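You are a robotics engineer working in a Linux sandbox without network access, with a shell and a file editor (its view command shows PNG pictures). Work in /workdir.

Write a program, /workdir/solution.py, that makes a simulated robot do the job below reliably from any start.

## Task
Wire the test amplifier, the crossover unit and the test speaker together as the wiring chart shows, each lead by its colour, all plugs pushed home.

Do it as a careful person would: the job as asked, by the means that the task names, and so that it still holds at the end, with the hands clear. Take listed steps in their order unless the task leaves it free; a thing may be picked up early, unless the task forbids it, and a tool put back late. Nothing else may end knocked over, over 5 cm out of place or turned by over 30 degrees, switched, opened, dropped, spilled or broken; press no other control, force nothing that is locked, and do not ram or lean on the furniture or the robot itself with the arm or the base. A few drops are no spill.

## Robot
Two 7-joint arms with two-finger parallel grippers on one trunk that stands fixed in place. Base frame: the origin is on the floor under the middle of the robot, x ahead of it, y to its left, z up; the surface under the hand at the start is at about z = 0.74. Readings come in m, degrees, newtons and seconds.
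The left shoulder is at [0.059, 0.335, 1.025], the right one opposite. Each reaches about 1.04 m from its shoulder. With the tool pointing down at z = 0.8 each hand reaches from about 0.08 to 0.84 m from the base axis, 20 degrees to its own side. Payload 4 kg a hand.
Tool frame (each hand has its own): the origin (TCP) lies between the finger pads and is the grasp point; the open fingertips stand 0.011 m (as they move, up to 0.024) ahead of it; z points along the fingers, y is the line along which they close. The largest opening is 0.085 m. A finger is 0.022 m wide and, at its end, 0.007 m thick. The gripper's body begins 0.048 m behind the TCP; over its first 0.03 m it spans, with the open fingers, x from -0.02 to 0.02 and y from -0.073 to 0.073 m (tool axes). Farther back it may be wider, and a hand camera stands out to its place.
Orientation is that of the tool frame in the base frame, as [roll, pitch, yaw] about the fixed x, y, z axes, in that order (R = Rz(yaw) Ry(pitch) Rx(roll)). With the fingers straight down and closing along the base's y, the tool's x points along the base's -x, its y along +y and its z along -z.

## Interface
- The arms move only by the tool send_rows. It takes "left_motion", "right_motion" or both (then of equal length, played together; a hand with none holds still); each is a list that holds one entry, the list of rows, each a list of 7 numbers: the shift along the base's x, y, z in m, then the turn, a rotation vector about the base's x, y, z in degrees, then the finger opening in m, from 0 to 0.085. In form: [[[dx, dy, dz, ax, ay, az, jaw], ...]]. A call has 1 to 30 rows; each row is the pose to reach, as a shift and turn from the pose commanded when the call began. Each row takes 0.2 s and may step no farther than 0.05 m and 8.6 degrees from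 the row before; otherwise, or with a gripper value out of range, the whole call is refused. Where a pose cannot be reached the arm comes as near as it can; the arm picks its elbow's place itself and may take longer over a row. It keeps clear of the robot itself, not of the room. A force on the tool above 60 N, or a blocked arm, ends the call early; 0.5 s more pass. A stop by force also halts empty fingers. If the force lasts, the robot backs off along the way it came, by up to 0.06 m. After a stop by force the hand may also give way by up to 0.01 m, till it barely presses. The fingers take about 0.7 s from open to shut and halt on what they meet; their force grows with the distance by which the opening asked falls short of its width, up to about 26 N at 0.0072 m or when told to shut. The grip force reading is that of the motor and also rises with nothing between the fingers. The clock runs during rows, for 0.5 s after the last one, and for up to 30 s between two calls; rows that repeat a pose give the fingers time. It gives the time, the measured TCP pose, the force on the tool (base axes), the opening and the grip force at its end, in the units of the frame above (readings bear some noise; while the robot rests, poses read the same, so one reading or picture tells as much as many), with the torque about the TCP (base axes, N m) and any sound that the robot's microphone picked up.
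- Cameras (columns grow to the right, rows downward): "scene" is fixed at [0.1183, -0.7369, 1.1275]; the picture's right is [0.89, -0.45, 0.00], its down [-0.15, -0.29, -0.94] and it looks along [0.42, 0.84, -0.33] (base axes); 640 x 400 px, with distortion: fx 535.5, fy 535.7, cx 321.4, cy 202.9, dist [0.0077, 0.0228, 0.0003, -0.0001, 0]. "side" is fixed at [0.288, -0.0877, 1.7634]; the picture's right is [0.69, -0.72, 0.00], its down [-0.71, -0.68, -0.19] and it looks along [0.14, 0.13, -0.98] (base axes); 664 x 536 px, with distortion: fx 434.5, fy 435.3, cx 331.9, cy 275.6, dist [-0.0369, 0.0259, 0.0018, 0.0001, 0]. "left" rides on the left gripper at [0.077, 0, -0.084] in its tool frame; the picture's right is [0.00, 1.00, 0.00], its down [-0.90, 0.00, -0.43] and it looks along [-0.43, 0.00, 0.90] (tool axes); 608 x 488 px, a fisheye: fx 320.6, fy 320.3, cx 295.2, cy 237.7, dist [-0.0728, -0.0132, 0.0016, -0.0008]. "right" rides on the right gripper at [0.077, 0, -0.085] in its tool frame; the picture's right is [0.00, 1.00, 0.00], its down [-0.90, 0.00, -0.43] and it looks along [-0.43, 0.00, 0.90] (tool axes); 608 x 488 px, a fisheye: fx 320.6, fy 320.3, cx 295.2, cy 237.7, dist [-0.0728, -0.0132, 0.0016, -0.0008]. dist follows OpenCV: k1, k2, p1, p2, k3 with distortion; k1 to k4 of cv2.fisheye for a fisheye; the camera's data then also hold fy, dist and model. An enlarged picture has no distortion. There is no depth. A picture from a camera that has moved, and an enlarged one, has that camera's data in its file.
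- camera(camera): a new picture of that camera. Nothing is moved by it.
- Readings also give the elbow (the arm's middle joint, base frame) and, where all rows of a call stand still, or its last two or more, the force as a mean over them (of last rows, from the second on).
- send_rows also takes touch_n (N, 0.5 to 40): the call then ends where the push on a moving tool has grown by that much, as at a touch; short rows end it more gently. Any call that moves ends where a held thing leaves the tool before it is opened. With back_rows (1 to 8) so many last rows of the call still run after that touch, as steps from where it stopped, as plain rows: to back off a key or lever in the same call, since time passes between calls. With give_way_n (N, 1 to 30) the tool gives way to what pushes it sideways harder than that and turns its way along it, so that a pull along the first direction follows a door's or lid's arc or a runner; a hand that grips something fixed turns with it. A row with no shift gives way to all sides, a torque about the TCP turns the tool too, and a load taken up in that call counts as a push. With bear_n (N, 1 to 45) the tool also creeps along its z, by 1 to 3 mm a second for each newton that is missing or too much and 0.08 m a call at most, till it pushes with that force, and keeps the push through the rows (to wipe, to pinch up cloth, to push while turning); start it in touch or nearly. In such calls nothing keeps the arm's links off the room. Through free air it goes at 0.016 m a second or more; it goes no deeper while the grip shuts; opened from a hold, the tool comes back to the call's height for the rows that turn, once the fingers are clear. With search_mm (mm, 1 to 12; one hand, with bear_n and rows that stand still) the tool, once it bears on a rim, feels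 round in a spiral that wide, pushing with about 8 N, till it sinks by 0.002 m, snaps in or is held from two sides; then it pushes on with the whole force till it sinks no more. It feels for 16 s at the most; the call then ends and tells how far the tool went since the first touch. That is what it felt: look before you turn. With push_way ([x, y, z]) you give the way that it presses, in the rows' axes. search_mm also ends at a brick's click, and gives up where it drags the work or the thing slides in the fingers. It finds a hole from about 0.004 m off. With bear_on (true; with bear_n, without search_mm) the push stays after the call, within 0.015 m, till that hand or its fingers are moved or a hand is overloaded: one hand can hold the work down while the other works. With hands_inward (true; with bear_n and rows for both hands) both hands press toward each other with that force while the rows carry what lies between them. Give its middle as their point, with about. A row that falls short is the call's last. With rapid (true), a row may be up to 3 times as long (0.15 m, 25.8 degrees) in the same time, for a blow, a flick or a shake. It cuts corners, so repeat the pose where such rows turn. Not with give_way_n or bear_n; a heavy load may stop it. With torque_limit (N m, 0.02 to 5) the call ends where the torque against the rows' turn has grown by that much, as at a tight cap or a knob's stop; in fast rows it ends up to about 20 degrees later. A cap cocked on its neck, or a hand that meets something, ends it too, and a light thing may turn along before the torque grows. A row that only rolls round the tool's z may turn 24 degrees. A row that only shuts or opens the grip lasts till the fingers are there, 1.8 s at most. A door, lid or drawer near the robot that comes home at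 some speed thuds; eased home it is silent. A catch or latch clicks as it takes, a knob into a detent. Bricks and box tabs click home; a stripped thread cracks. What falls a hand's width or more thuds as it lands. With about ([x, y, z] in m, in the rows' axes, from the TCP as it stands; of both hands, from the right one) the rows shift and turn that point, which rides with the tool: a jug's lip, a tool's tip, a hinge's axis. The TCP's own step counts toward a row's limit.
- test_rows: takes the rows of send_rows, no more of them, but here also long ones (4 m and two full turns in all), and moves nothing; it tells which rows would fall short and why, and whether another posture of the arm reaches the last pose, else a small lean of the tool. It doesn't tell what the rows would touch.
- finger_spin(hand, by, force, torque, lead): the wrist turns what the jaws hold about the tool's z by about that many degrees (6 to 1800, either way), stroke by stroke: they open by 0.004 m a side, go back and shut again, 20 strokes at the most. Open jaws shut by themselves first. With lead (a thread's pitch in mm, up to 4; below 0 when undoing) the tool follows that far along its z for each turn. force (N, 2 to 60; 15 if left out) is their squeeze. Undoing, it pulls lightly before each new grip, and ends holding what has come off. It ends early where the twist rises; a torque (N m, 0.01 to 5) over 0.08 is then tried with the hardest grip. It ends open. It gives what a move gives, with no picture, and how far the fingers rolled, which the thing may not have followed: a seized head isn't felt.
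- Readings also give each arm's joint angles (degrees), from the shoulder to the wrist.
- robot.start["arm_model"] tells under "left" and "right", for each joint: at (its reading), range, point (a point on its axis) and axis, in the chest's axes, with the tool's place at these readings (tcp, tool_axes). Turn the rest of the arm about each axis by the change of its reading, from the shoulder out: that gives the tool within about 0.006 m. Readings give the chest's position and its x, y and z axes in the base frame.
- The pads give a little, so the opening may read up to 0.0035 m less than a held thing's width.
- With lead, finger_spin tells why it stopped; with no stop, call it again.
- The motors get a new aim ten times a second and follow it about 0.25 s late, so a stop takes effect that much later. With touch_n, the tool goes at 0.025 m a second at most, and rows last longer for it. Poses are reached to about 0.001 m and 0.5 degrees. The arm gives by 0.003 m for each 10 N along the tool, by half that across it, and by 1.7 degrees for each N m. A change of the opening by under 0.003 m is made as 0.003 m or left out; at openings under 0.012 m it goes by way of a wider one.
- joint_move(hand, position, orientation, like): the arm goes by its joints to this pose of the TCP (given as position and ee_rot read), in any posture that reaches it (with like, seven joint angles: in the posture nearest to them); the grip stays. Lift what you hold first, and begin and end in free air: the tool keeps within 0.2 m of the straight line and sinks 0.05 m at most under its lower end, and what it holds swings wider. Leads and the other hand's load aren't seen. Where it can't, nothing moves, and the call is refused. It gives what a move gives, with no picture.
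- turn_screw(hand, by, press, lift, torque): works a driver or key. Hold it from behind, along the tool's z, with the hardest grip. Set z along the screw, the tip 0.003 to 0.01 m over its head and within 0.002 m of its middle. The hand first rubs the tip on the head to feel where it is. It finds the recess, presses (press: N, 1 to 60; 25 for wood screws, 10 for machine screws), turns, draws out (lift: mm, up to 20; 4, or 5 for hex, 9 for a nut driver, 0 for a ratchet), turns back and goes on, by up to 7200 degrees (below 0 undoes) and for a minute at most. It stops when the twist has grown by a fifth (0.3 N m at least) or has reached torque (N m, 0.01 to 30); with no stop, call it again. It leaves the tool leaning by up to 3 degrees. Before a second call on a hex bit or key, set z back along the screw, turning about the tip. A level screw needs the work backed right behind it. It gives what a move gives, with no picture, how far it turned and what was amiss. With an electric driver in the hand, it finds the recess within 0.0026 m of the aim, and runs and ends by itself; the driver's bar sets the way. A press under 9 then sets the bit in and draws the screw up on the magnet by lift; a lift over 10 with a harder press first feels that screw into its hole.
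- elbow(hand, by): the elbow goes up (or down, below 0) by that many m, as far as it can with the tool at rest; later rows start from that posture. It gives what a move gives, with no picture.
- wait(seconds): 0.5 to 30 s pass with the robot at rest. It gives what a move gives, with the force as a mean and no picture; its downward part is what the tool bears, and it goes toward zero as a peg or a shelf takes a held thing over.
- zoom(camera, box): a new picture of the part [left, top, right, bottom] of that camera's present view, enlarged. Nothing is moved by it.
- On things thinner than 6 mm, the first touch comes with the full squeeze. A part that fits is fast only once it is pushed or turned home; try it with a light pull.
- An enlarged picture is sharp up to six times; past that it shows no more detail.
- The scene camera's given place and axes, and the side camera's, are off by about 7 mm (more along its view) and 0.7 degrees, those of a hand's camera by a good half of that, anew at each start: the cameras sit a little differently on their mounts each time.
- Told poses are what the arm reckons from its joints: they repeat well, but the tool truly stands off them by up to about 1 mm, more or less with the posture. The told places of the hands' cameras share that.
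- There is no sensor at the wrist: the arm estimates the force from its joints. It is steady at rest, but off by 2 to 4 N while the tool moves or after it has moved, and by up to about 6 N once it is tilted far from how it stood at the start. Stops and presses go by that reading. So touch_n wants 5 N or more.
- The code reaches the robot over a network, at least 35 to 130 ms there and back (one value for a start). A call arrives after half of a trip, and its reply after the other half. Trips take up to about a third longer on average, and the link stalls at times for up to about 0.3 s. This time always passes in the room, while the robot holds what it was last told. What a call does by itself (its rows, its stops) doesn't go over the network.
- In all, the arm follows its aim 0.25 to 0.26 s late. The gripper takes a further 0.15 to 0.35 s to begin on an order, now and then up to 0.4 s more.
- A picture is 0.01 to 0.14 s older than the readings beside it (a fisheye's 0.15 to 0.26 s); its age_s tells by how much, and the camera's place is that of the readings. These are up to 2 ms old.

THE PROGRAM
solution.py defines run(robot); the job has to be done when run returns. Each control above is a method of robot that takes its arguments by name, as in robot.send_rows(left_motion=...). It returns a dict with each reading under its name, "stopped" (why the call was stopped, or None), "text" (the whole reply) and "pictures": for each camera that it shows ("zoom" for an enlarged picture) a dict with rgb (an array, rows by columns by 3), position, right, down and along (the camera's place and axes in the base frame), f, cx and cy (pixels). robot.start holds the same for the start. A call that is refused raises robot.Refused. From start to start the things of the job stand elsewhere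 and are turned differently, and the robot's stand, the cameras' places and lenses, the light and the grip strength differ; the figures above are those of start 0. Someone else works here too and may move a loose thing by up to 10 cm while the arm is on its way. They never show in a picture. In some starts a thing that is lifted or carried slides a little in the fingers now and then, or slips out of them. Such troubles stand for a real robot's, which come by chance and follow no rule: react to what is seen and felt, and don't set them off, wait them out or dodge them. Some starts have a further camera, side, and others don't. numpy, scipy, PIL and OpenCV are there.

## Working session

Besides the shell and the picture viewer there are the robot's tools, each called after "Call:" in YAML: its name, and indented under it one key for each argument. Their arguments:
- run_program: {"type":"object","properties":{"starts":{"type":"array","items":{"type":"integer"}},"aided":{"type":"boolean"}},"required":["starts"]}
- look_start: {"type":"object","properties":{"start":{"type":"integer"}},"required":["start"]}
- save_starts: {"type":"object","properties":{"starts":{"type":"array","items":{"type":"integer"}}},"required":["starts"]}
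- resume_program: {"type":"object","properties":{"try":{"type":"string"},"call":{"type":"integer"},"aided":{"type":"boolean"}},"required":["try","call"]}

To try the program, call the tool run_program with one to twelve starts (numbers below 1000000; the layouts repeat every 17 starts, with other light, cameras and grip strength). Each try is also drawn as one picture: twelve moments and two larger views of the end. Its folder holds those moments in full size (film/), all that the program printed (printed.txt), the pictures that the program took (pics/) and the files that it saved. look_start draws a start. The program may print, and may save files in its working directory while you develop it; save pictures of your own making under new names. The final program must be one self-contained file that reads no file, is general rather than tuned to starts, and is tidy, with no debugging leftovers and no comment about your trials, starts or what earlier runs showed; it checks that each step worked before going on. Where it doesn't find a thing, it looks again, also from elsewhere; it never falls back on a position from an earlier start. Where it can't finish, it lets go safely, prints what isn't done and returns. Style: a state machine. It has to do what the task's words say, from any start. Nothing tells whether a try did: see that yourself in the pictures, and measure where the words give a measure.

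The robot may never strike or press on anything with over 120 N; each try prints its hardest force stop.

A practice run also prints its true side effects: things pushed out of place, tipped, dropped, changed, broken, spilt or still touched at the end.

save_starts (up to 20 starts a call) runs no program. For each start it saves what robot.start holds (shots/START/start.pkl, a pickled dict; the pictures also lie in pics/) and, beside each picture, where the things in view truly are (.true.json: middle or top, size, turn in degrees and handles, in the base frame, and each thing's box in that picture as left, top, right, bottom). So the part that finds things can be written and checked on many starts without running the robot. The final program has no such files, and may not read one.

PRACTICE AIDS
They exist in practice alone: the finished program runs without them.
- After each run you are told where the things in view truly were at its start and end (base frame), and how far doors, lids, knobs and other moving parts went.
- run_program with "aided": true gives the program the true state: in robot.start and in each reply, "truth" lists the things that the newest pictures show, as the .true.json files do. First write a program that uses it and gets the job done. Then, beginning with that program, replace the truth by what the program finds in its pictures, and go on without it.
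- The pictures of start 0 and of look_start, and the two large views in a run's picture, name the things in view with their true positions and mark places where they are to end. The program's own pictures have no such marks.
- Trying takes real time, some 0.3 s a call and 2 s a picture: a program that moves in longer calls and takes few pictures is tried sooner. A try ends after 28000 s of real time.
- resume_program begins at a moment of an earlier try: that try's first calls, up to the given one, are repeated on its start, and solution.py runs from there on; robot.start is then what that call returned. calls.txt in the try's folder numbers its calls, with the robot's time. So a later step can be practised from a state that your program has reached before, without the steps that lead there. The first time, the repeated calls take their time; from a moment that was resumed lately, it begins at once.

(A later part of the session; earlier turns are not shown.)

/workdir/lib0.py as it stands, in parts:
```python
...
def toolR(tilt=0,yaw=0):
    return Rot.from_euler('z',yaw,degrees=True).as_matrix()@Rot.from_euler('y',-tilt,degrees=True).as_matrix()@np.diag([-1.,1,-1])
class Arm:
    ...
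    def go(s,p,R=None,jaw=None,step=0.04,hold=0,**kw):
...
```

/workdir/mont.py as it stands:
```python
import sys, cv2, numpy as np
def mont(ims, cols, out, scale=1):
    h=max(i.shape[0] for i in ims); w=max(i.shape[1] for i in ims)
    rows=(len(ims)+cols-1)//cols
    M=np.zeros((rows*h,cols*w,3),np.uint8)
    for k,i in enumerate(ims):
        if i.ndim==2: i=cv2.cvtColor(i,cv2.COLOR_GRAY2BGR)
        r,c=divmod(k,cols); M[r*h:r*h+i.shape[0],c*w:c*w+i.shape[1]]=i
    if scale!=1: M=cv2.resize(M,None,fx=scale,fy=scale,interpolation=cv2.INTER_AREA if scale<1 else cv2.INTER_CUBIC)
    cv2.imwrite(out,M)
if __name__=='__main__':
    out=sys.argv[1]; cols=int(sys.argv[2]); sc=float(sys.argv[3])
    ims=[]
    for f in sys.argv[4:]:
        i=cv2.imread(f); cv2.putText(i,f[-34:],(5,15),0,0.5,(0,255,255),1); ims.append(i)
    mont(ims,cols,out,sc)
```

View /workdir/view/a.png

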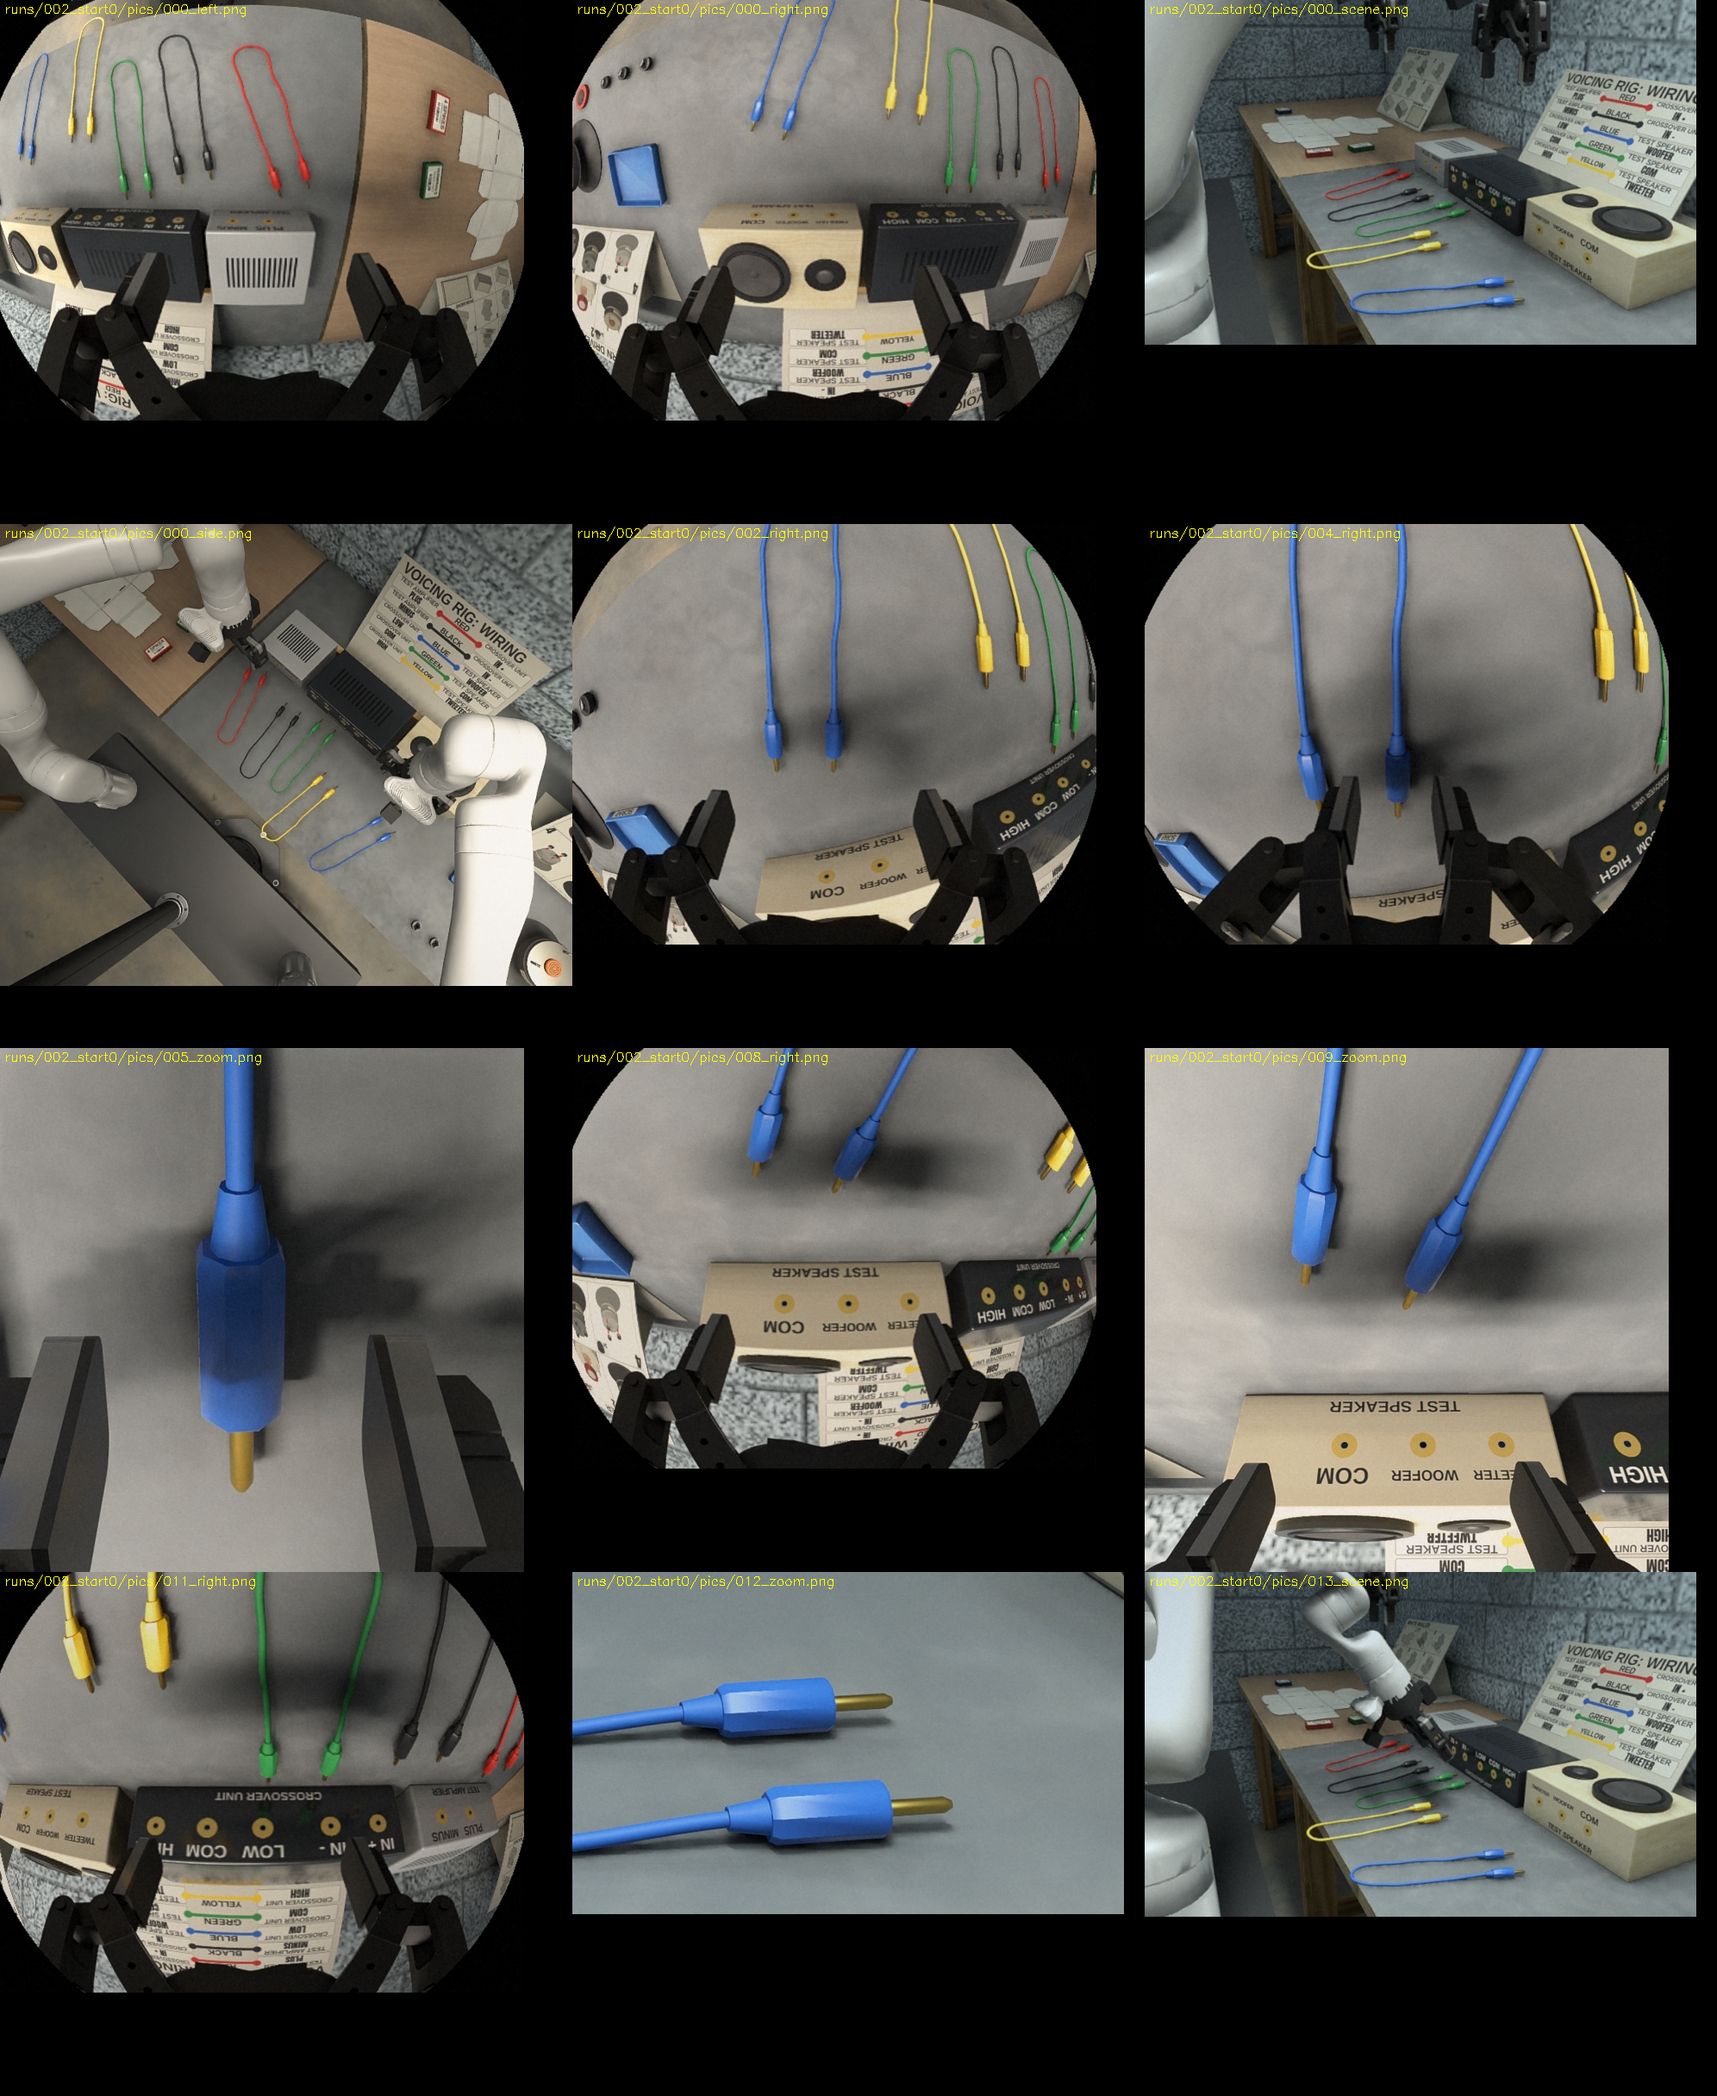

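```bash
cd /workdir; cat > cam.py <<'E'
import numpy as np, cv2, json, pickle
class View:
    def __init__(s,p):
        s.rgb=p['rgb'];s.o=np.array(p['position'],float)
        R=np.array([p['right'],p['down'],p['along']],float).T
        U,_,V=np.linalg.svd(R);s.R=U@V
        s.f=np.array([p['f'],p.get('fy',p['f'])]);s.c=np.array([p['cx'],p['cy']]);s.model=p.get('model');s.dist=np.array(p.get('dist',[0]*5),float)
    def project(s,P):
        q=(np.asarray(P,float)-s.o)@s.R
        if s.model=='fisheye':
            r=np.hypot(q[...,0],q[...,1])+1e-12;t=np.arctan2(r,q[...,2]);k=s.dist;t2=t*t
            d=t*(1+t2*(k[0]+t2*(k[1]+t2*(k[2]+t2*k[3]))))
            xy=q[...,:2]*(d/r)[...,None]
        else:
            xy=q[...,:2]/q[...,2:]
            if s.model=='radial':
                k1,k2,p1,p2,k3=s.dist;x,y=xy[...,0],xy[...,1];r2=x*x+y*y;g=1+r2*(k1+r2*(k2+r2*k3))
                xy=np.stack([x*g+2*p1*x*y+p2*(r2+2*x*x),y*g+p1*(r2+2*y*y)+2*p2*x*y],-1)
        return xy*s.f+s.c
    def ray(s,uv):
        xy=(np.asarray(uv,float)-s.c)/s.f
        if s.model=='fisheye':
            d=np.linalg.norm(xy,axis=-1)+1e-12;t=d.copy();k=s.dist
            for _ in range(20):
                t2=t*t;t=d/(1+t2*(k[0]+t2*(k[1]+t2*(k[2]+t2*k[3]))))
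            v=np.concatenate([xy*(np.sin(t)/d)[...,None],np.cos(t)[...,None]],-1)
        else:
            if s.model=='radial':
                xy=cv2.undistortPoints(xy.reshape(-1,1,2),np.eye(3),s.dist).reshape(xy.shape)
            v=np.concatenate([xy,np.ones_like(xy[...,:1])],-1);v/=np.linalg.norm(v,axis=-1,keepdims=True)
        return v@s.R.T
    def warp(s,P):
        uv=s.project(P).astype(np.float32)
        return cv2.remap(s.rgb,uv[...,0],uv[...,1],cv2.INTER_CUBIC)
def load(png):
    p=json.load(open(png[:-4]+'.json'));p['rgb']=cv2.imread(png)[...,::-1].copy();return View(p)
E
python3 - <<'E'
from cam import *
out=[]
for n in ['008_right','009_zoom','011_right','002_right','000_right','000_left']:
    v=load(f'runs/002_start0/pics/{n}.png')
    y,z=np.meshgrid(np.arange(0.35,-0.4,-0.0004),np.arange(0.84,0.73,-0.0004))
    im=v.warp(np.stack([y*0+0.61,y,z],-1))[...,::-1].copy()
    for yy in np.arange(0.35,-0.4,-0.05):
        c=int(round((0.35-yy)/0.0004));cv2.line(im,(c,0),(c,20),(0,0,255));cv2.putText(im,'%.2f'%yy,(c,30),0,0.5,(0,0,255))
    out.append(im)
cv2.imwrite('view/a.png',np.vstack(out))
E
```

```text
(no output)
```

View /workdir/view/a.png

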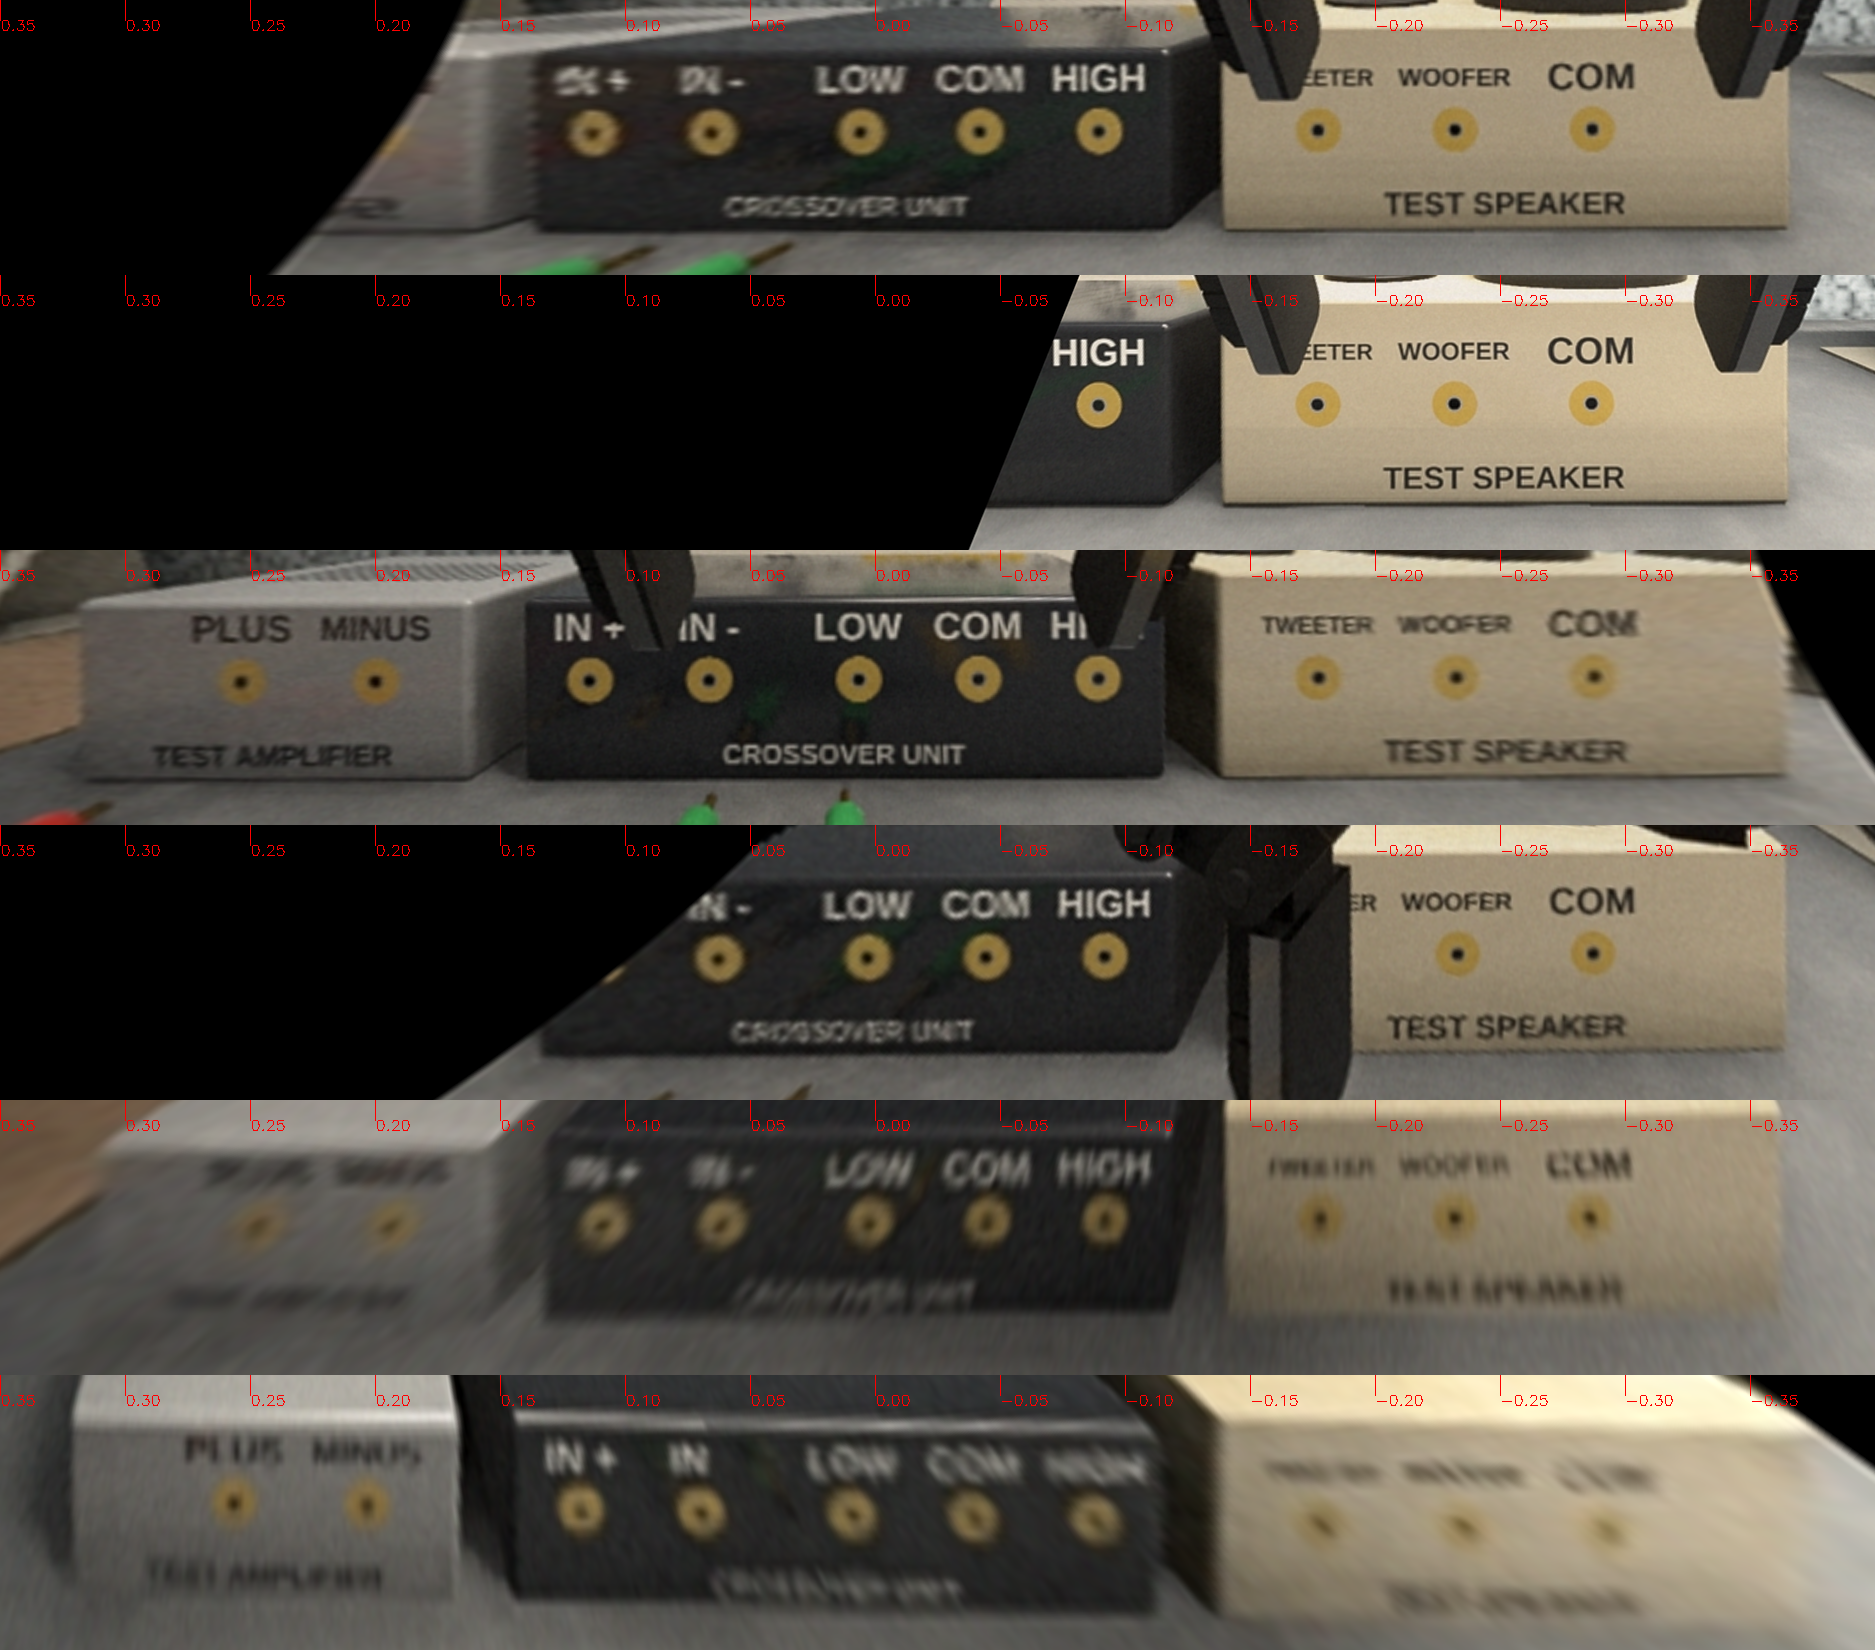

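```bash
cd /workdir; cat > ex2.py <<'E'
from cam import View
def zoomat(robot,cam,P,half,base=None):
    v=View(robot.camera(camera=cam)['pictures'][cam]) if base is None else View(base)
    u=v.project(np.array(P))
    return robot.zoom(camera=cam,box=[int(u[0]-half),int(u[1]-half),int(u[0]+half),int(u[1]+half)])
def run(robot):
    A=Arm(robot,'right'); sc=robot.start['pictures']['scene']
    tilt=15
    # fingertip length by touch
    R=toolR(0,0)
    A.go([0.45,-0.16,0.78],R,jaw=0.014,hold=3)
    o=A.go([0.45,-0.16,0.755],R,step=0.002,touch_n=5); A.p=np.array(o['right_position']);print(o['text'])
    A.go([0.45,-0.16,0.80])
    yaw=-19; a=np.array([np.cos(np.radians(yaw)),np.sin(np.radians(yaw)),0])
    c=np.array([0.482,-0.235,0.747])-0.0025*a-0.002*a
    R=toolR(tilt,yaw); L=0.0235-0.0030
    g=c-R[:,2]*L
    A.go(g+[0,0,0.04],R,jaw=0.032,hold=3)
    A.go(g,step=0.01,hold=1)
    zoomat(robot,'scene',c,40,sc)
    A.go(g,jaw=0.0)
    zoomat(robot,'scene',c,40,sc)
    robot.zoom(camera='right',box=[220,220,380,380])
    A.go(g+[0,0,0.033],step=0.01)
    zoomat(robot,'scene',c+[0,0,0.033],40,sc)
    robot.zoom(camera='right',box=[220,220,380,380])
    s=np.array([0.610,-0.230,0.780]); R=toolR(tilt,0)
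    home=s-[0.017,0,0]-R[:,2]*L
    A.go(home-[0.022,0,0],R,step=0.02,hold=2)
    zoomat(robot,'scene',s,40,sc)
    robot.zoom(camera='right',box=[220,220,380,380])
    robot.camera(camera='scene')
    for d in [0.018,0.016,0.014,0.012,0.010,0.008,0.006,0.004,0.002,0.0,-0.002,-0.004]:
        o=A.go(home-[d,0,0],hold=2)
        if d in (0.014,0.006,-0.004):
            zoomat(robot,'scene',s,40,sc)
            robot.zoom(camera='right',box=[220,220,380,380])
        if 'click' in o['text']: print(o['text'])
        if abs(o['right_contact_force'][0])>25: break
    A.go(A.p,jaw=0.03)
    A.go(A.p+[-0.01,0,0.06])
    zoomat(robot,'scene',s,40,sc)
    robot.camera(camera='scene');robot.camera(camera='right')
E
(cat lib0.py cam.py; grep -v '^from cam' ex2.py) > solution.py
```

```text
(no output)
```

Call:
run_program:
  starts: [0]

```text
start 0: the program ran to its end; ended at 30 s after 35 calls; force stops 0; side effects: none; picture: runs/003_start0/film.png
truly, at the start (base frame, m): black lead middle [0.408, 0.124, 0.743]; black plug middle [0.528, 0.165, 0.747], turned -83.0 degrees; black plug middle [0.535, 0.117, 0.747], turned -83.0 degrees; red lead middle [0.433, 0.249, 0.743]; red plug middle [0.543, 0.313, 0.747], turned -71.0 degrees; red plug middle [0.559, 0.268, 0.747], turned -71.0 degrees; blue lead middle [0.357, -0.217, 0.743]; blue plug middle [0.482, -0.235, 0.747], turned -109.0 degrees; blue plug middle [0.467, -0.28, 0.747], turned -109.0 degrees; green lead middle [0.438, 0.03, 0.743]; green plug middle [0.561, 0.06, 0.747], turned -88.0 degrees; green plug middle [0.563, 0.012, 0.747], turned -88.0 degrees; yellow lead middle [0.329, -0.056, 0.743]; yellow plug middle [0.455, -0.045, 0.747], turned -96.0 degrees; yellow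 plug middle [0.45, -0.093, 0.747], turned -96.0 degrees; test speaker middle [0.685, -0.25, 0.786], turned -90.0 degrees
truly, at the end (base frame, m): black lead middle [0.408, 0.124, 0.743]; black plug middle [0.528, 0.165, 0.747], turned -83.0 degrees; black plug middle [0.535, 0.117, 0.747], turned -83.0 degrees; red lead middle [0.433, 0.249, 0.743]; red plug middle [0.543, 0.313, 0.747], turned -71.0 degrees; red plug middle [0.559, 0.268, 0.747], turned -71.0 degrees; blue lead middle [0.44, -0.21, 0.743]; blue plug middle [0.578, -0.241, 0.747], turned -114.0 degrees; blue plug middle [0.503, -0.321, 0.747], turned -128.0 degrees; green lead middle [0.438, 0.03, 0.743]; green plug middle [0.561, 0.06, 0.747], turned -88.0 degrees; green plug middle [0.563, 0.012, 0.747], turned -88.0 degrees; yellow lead middle [0.329, -0.056, 0.743]; yellow plug middle [0.455, -0.045, 0.747], turned -96.0 degrees; yellow plug middle [0.45, -0.093, 0.747], turned -96.0 degrees; test speaker middle [0.686, -0.25, 0.786], turned -90.0 degrees
 the tool got
go right [ 0.45 -0.16  0.8 ] -> [0.4501, -0.1605, 0.8] [-179.8, -0.1, 179.9] F [1.5, -1.0, 0.6] w 0.0144 0.0 None t 6.0 [] 0.68
go right [ 0.4727 -0.2318  0.8068] -> [0.4732, -0.2331, 0.807] [179.8, 14.9, 161.2] F [0.4, 0.1, 1.5] w 0.0324 0.1 None t 8.0 [] 0.89
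go right [ 0.4727 -0.2318  0.7668] -> [0.4719, -0.2329, 0.7662] [179.8, 14.9, 161.3] F [0.9, 0.1, 0.1] w 0.0324 0.1 None t 9.7 [] 0.92
go right [ 0.4727 -0.2318  0.7668] -> [0.4723, -0.2329, 0.7667] [179.8, 14.9, 160.8] F [-0.5, -0.5, 2.2] w 0.0139 25.5 None t 11.2 [] 1.09
go right [ 0.4727 -0.2318  0.7998] -> [0.4729, -0.2327, 0.8] [179.9, 14.9, 160.8] F [0.8, -0.3, 0.2] w 0.0139 26.3 None t 12.6 [] 1.7
go right [ 0.5657 -0.23    0.7998] -> [0.5662, -0.231, 0.7999] [180.0, 14.8, -180.0] F [0.2, -0.4, 0.2] w 0.0139 25.5 None t 14.7 [] 2.46
go right [ 0.5697 -0.23    0.7998] -> [0.5696, -0.2308, 0.799] [180.0, 14.8, 179.9] F [0.1, -2.2, 3.0] w 0.0139 25.6 None t 16.0 [] 1.09
go right [ 0.5717 -0.23    0.7998] -> [0.5715, -0.2309, 0.7992] [180.0, 14.8, -180.0] F [0.2, -1.9, 0.2] w 0.0139 25.4 None t 17.1 [] 1.05
go right [ 0.5737 -0.23    0.7998] -> [0.5716, -0.2309, 0.7993] [-180.0, 14.6, -180.0] F [-3.6, -2.1, 2.1] w 0.0139 26.0 None t 18.3 [] 0.88
go right [ 0.5757 -0.23    0.7998] -> [0.5717, -0.2309, 0.7995] [-179.9, 14.4, 180.0] F [-7.4, -1.7, 3.9] w 0.0139 25.8 None t 19.6 [] 1.27
go right [ 0.5777 -0.23    0.7998] -> [0.5718, -0.2308, 0.7996] [-179.9, 14.2, 180.0] F [-11.1, -1.8, 4.7] w 0.0139 26.1 None t 20.7 [] 0.87
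go right [ 0.5797 -0.23    0.7998] -> [0.5718, -0.2308, 0.7997] [-179.8, 14.1, 179.9] F [-13.7, -2.4, 5.6] w 0.0139 25.7 None t 21.9 [] 1.17
go right [ 0.5817 -0.23    0.7998] -> [0.5718, -0.2307, 0.7998] [-179.8, 13.9, -180.0] F [-16.7, -2.2, 6.8] w 0.0139 26.2 None t 23.0 [] 1.09
go right [ 0.5837 -0.23    0.7998] -> [0.5719, -0.2308, 0.7996] [-179.8, 13.7, -179.9] F [-20.3, -2.5, 7.6] w 0.0139 25.5 None t 24.3 [] 1.04
go right [ 0.5857 -0.23    0.7998] -> [0.5724, -0.2308, 0.7987] [-179.7, 13.5, -179.9] F [-22.7, -2.6, 7.5] w 0.0139 26.1 None t 25.4 [] 1.27
go right [ 0.5877 -0.23    0.7998] -> [0.5739, -0.2306, 0.7975] [-179.7, 13.3, -179.9] F [-25.2, -1.3, 7.1] w 0.0139 25.2 None t 26.6 [] 1.19
go right [ 0.5877 -0.23    0.7998] -> [0.574, -0.2304, 0.7969] [-179.7, 13.4, -179.8] F [-0.4, 1.4, 0.1] w 0.03 0.1 None t 28.4 [] 2.0
go right [ 0.5777 -0.23    0.8598] -> [0.5771, -0.2311, 0.8596] [-179.9, 15.2, -179.9] F [2.4, 0.4, 0.0] w 0.03 0.0 None t 29.4 [] 0.45
```

```bash
cd /workdir; head -30 runs/003_start0/printed.txt; python3 mont.py view/a.png 4 0.8 $(ls runs/003_start0/pics/*.png | grep -v 000_)
```

```text
go right [ 0.45 -0.16  0.78] -> [0.4494, -0.1602, 0.7799] [-179.8, -0.2, 179.9] F [0.1, -1.9, 2.1] w 0.0144 0.0 None t 2.6 [] 1.14
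go right [ 0.45  -0.16   0.755] -> [0.4497, -0.1592, 0.7643] [-179.8, -0.2, 180.0] F [0.4, 0.1, 2.1] w 0.0144 0.0 stopped in row 11 (right hand): the force on the tool changed by as much as was asked; the commanded pose now lies on the row's line, as far along as the tool got t 5.3 [] 1.09
t: 5.3
left_position: [0.4891, 0.2358, 1.0631]
left_ee_rot: [-179.9, 0.0, -180.0]
left_contact_force: [-0.5, 0.0, 0.6]
left_moment: [-0.05, -0.07, 0.0]
left_gripper_width: 0.0852
left_gripper_force: 0.1
left_joint angles: [-15.9, 23.1, -42.7, 80.7, 15.5, 82.1, 153.5]
left_elbow: [0.2128, 0.381, 1.414]
right_position: [0.4497, -0.1592, 0.7643]
right_ee_rot: [-179.8, -0.2, 180.0]
right_contact_force: [0.4, 0.1, 2.1]
right_moment: [0.04, 0.23, 0.07]
right_gripper_width: 0.0144
right_gripper_force: 0.0
right_joint angles: [2.0, 45.4, -32.3, 109.3, 39.2, 37.2, 120.9]
right_elbow: [0.357, -0.3261, 1.323]
right joints allow a turn about the tool's z of: [360.0, -80.0]
chest position: [0.0001, -0.0, 1.0248]
chest axes: [[1.0, 0.0, 0.0], [0.0, 1.0, 0.0], [0.0, 0.0, 1.0]]
stopped in row 11 (right hand): the force on the tool changed by as much as was asked; the commanded pose now lies on the row's line, as far along as the tool got
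go right [ 0.45 -0.16  0.8 ] -> [0.4501, -0.1605, 0.8] [-179.8, -0.1, 179.9] F [1.5, -1.0, 0.6] w 0.0144 0.0 None t 6.0 [] 0.68
go right [ 0.4727 -0.2318  0.8068] -> [0.4732, -0.2331, 0.807] [179.8, 14.9, 161.2] F [0.4, 0.1, 1.5] w 0.0324 0.1 None t 8.0 [] 0.89
go right [ 0.4727 -0.2318  0.7668] -> [0.4719, -0.2329, 0.7662] [179.8, 14.9, 161.3] F [0.9, 0.1, 0.1] w 0.0324 0.1 None t 9.7 [] 0.92
go right [ 0.4727 -0.2318  0.7668] -> [0.4723, -0.2329, 0.7667] [179.8, 14.9, 160.8] F [-0.5, -0.5, 2.2] w 0.0139 25.5 None t 11.2 [] 1.09
go right [ 0.4727 -0.2318  0.7998] -> [0.4729, -0.2327, 0.8] [179.9, 14.9, 160.8] F [0.8, -0.3, 0.2] w 0.0139 26.3 None t 12.6 [] 1.7
go right [ 0.5657 -0.23    0.7998] -> [0.5662, -0.231, 0.7999] [180.0, 14.8, -180.0] F [0.2, -0.4, 0.2] w 0.0139 25.5 None t 14.7 [] 2.46
go right [ 0.5697 -0.23    0.7998] -> [0.5696, -0.2308, 0.799] [180.0, 14.8, 179.9] F [0.1, -2.2, 3.0] w 0.0139 25.6 None t 16.0 [] 1.09
```

View /workdir/view/a.png

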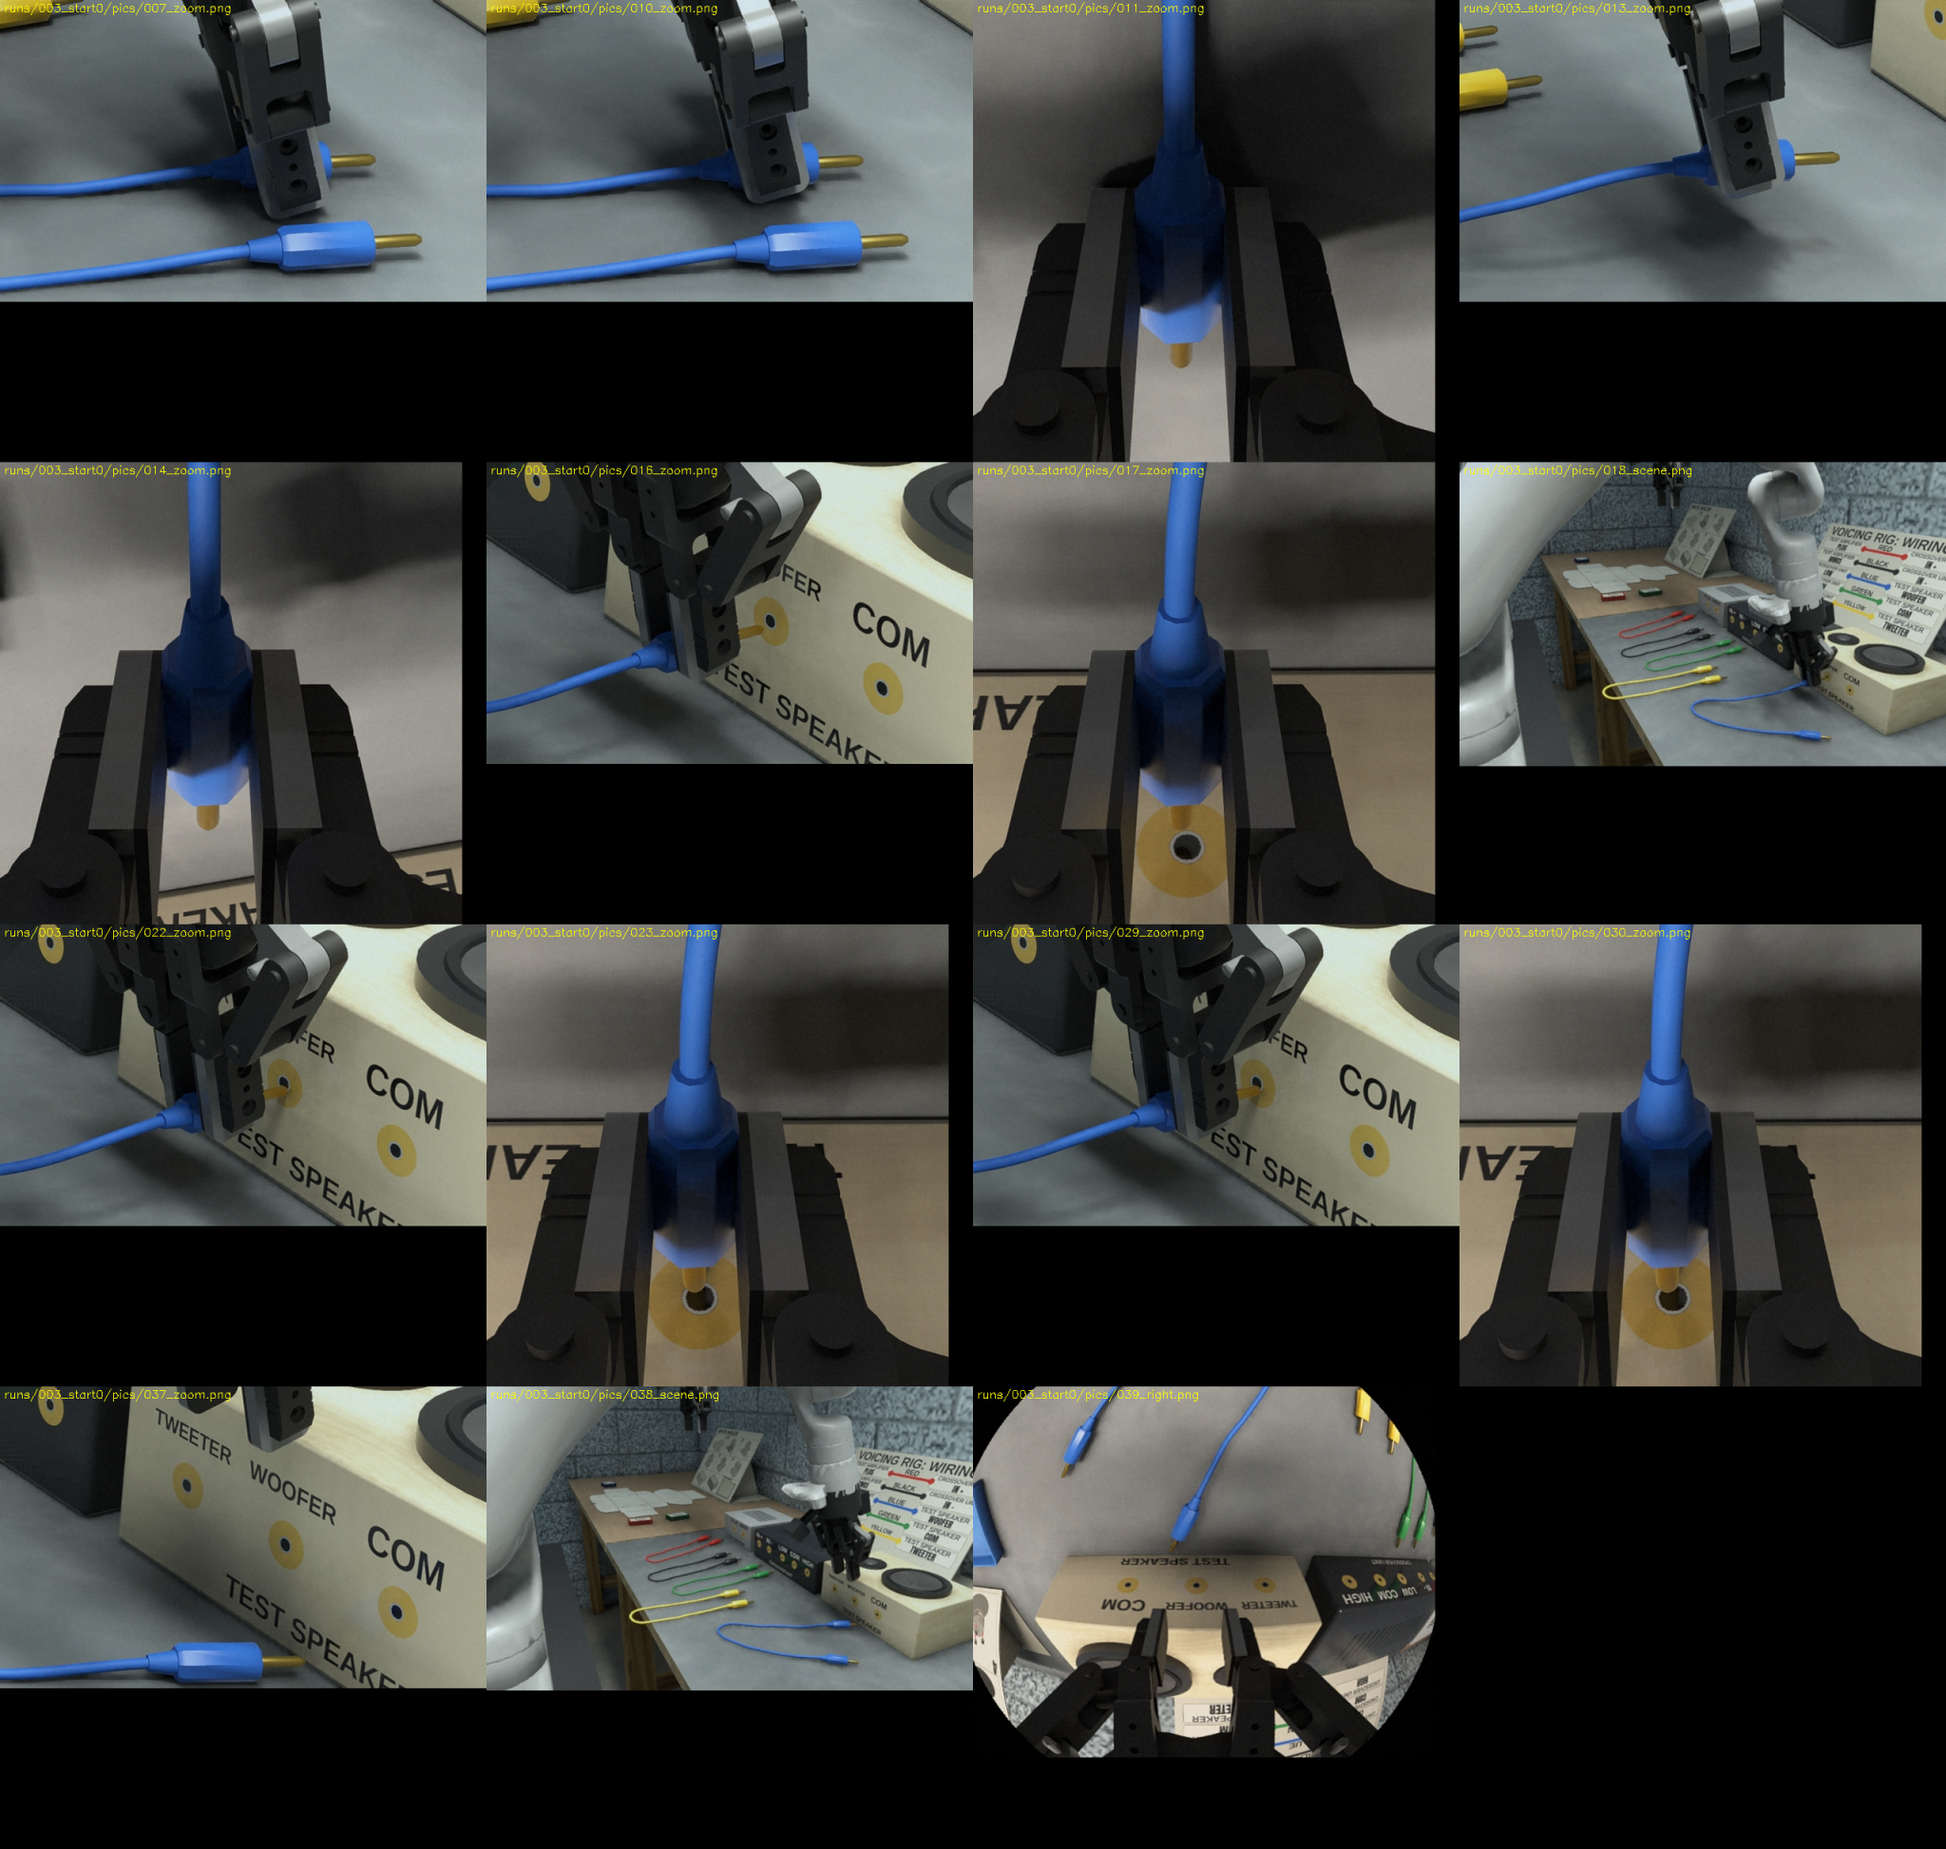

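```bash
cd /workdir; cat > ex3.py <<'E'
def zoomat(robot,cam,P,half,base=None):
    v=View(robot.camera(camera=cam)['pictures'][cam]) if base is None else View(base)
    u=v.project(np.array(P))
    return robot.zoom(camera=cam,box=[int(u[0]-half),int(u[1]-half),int(u[0]+half),int(u[1]+half)])
def run(robot):
    A=Arm(robot,'right'); sc=robot.start['pictures']['scene']
    tilt=15
    yaw=-19; a=np.array([np.cos(np.radians(yaw)),np.sin(np.radians(yaw)),0])
    c=np.array([0.482,-0.235,0.747])-0.0025*a-0.002*a
    R=toolR(tilt,yaw); L=0.0235-0.0030
    g=c-R[:,2]*L
    A.go(g+[0,0,0.04],R,jaw=0.032,hold=3)
    A.go(g,step=0.01,hold=1)
    A.go(g,jaw=0.0)
    A.go(g+[0,0,0.033],step=0.01)
    s=np.array([0.610,-0.2293,0.7812]); R=toolR(tilt,0)
    home=s-[0.017,0,0]-R[:,2]*L
    A.go(home-[0.022,0,0],R,step=0.02,hold=2)
    robot.zoom(camera='right',box=[245,255,345,355])
    for d in [0.018,0.016,0.014,0.012,0.010,0.008,0.006,0.004,0.002,0.0,-0.002,-0.004,-0.006,-0.008,-0.010,-0.012,-0.014]:
        o=A.go(home-[d,0,0],hold=2)
        if d in (0.016,0.010,0.002,-0.010):
            zoomat(robot,'scene',s,40,sc)
            robot.zoom(camera='right',box=[245,255,345,355])
        print(o['text'].split('chest axes')[1][55:],o['right_moment'])
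        if abs(o['right_contact_force'][0])>27: break
    A.go(np.array(o['right_position']),hold=2)
    for d in range(3): o=A.go(A.p-[0.001,0,0],hold=2)
    A.go(A.p+[0.003,0,0],hold=2)
    A.go(A.p,jaw=0.03)
    robot.zoom(camera='right',box=[245,255,345,355])
    A.go(A.p+[-0.01,0,0.06])
    zoomat(robot,'scene',s,40,sc)
    robot.camera(camera='scene');robot.camera(camera='right')
E
(cat lib0.py cam.py ex3.py) > solution.py
```

```text
(no output)
```

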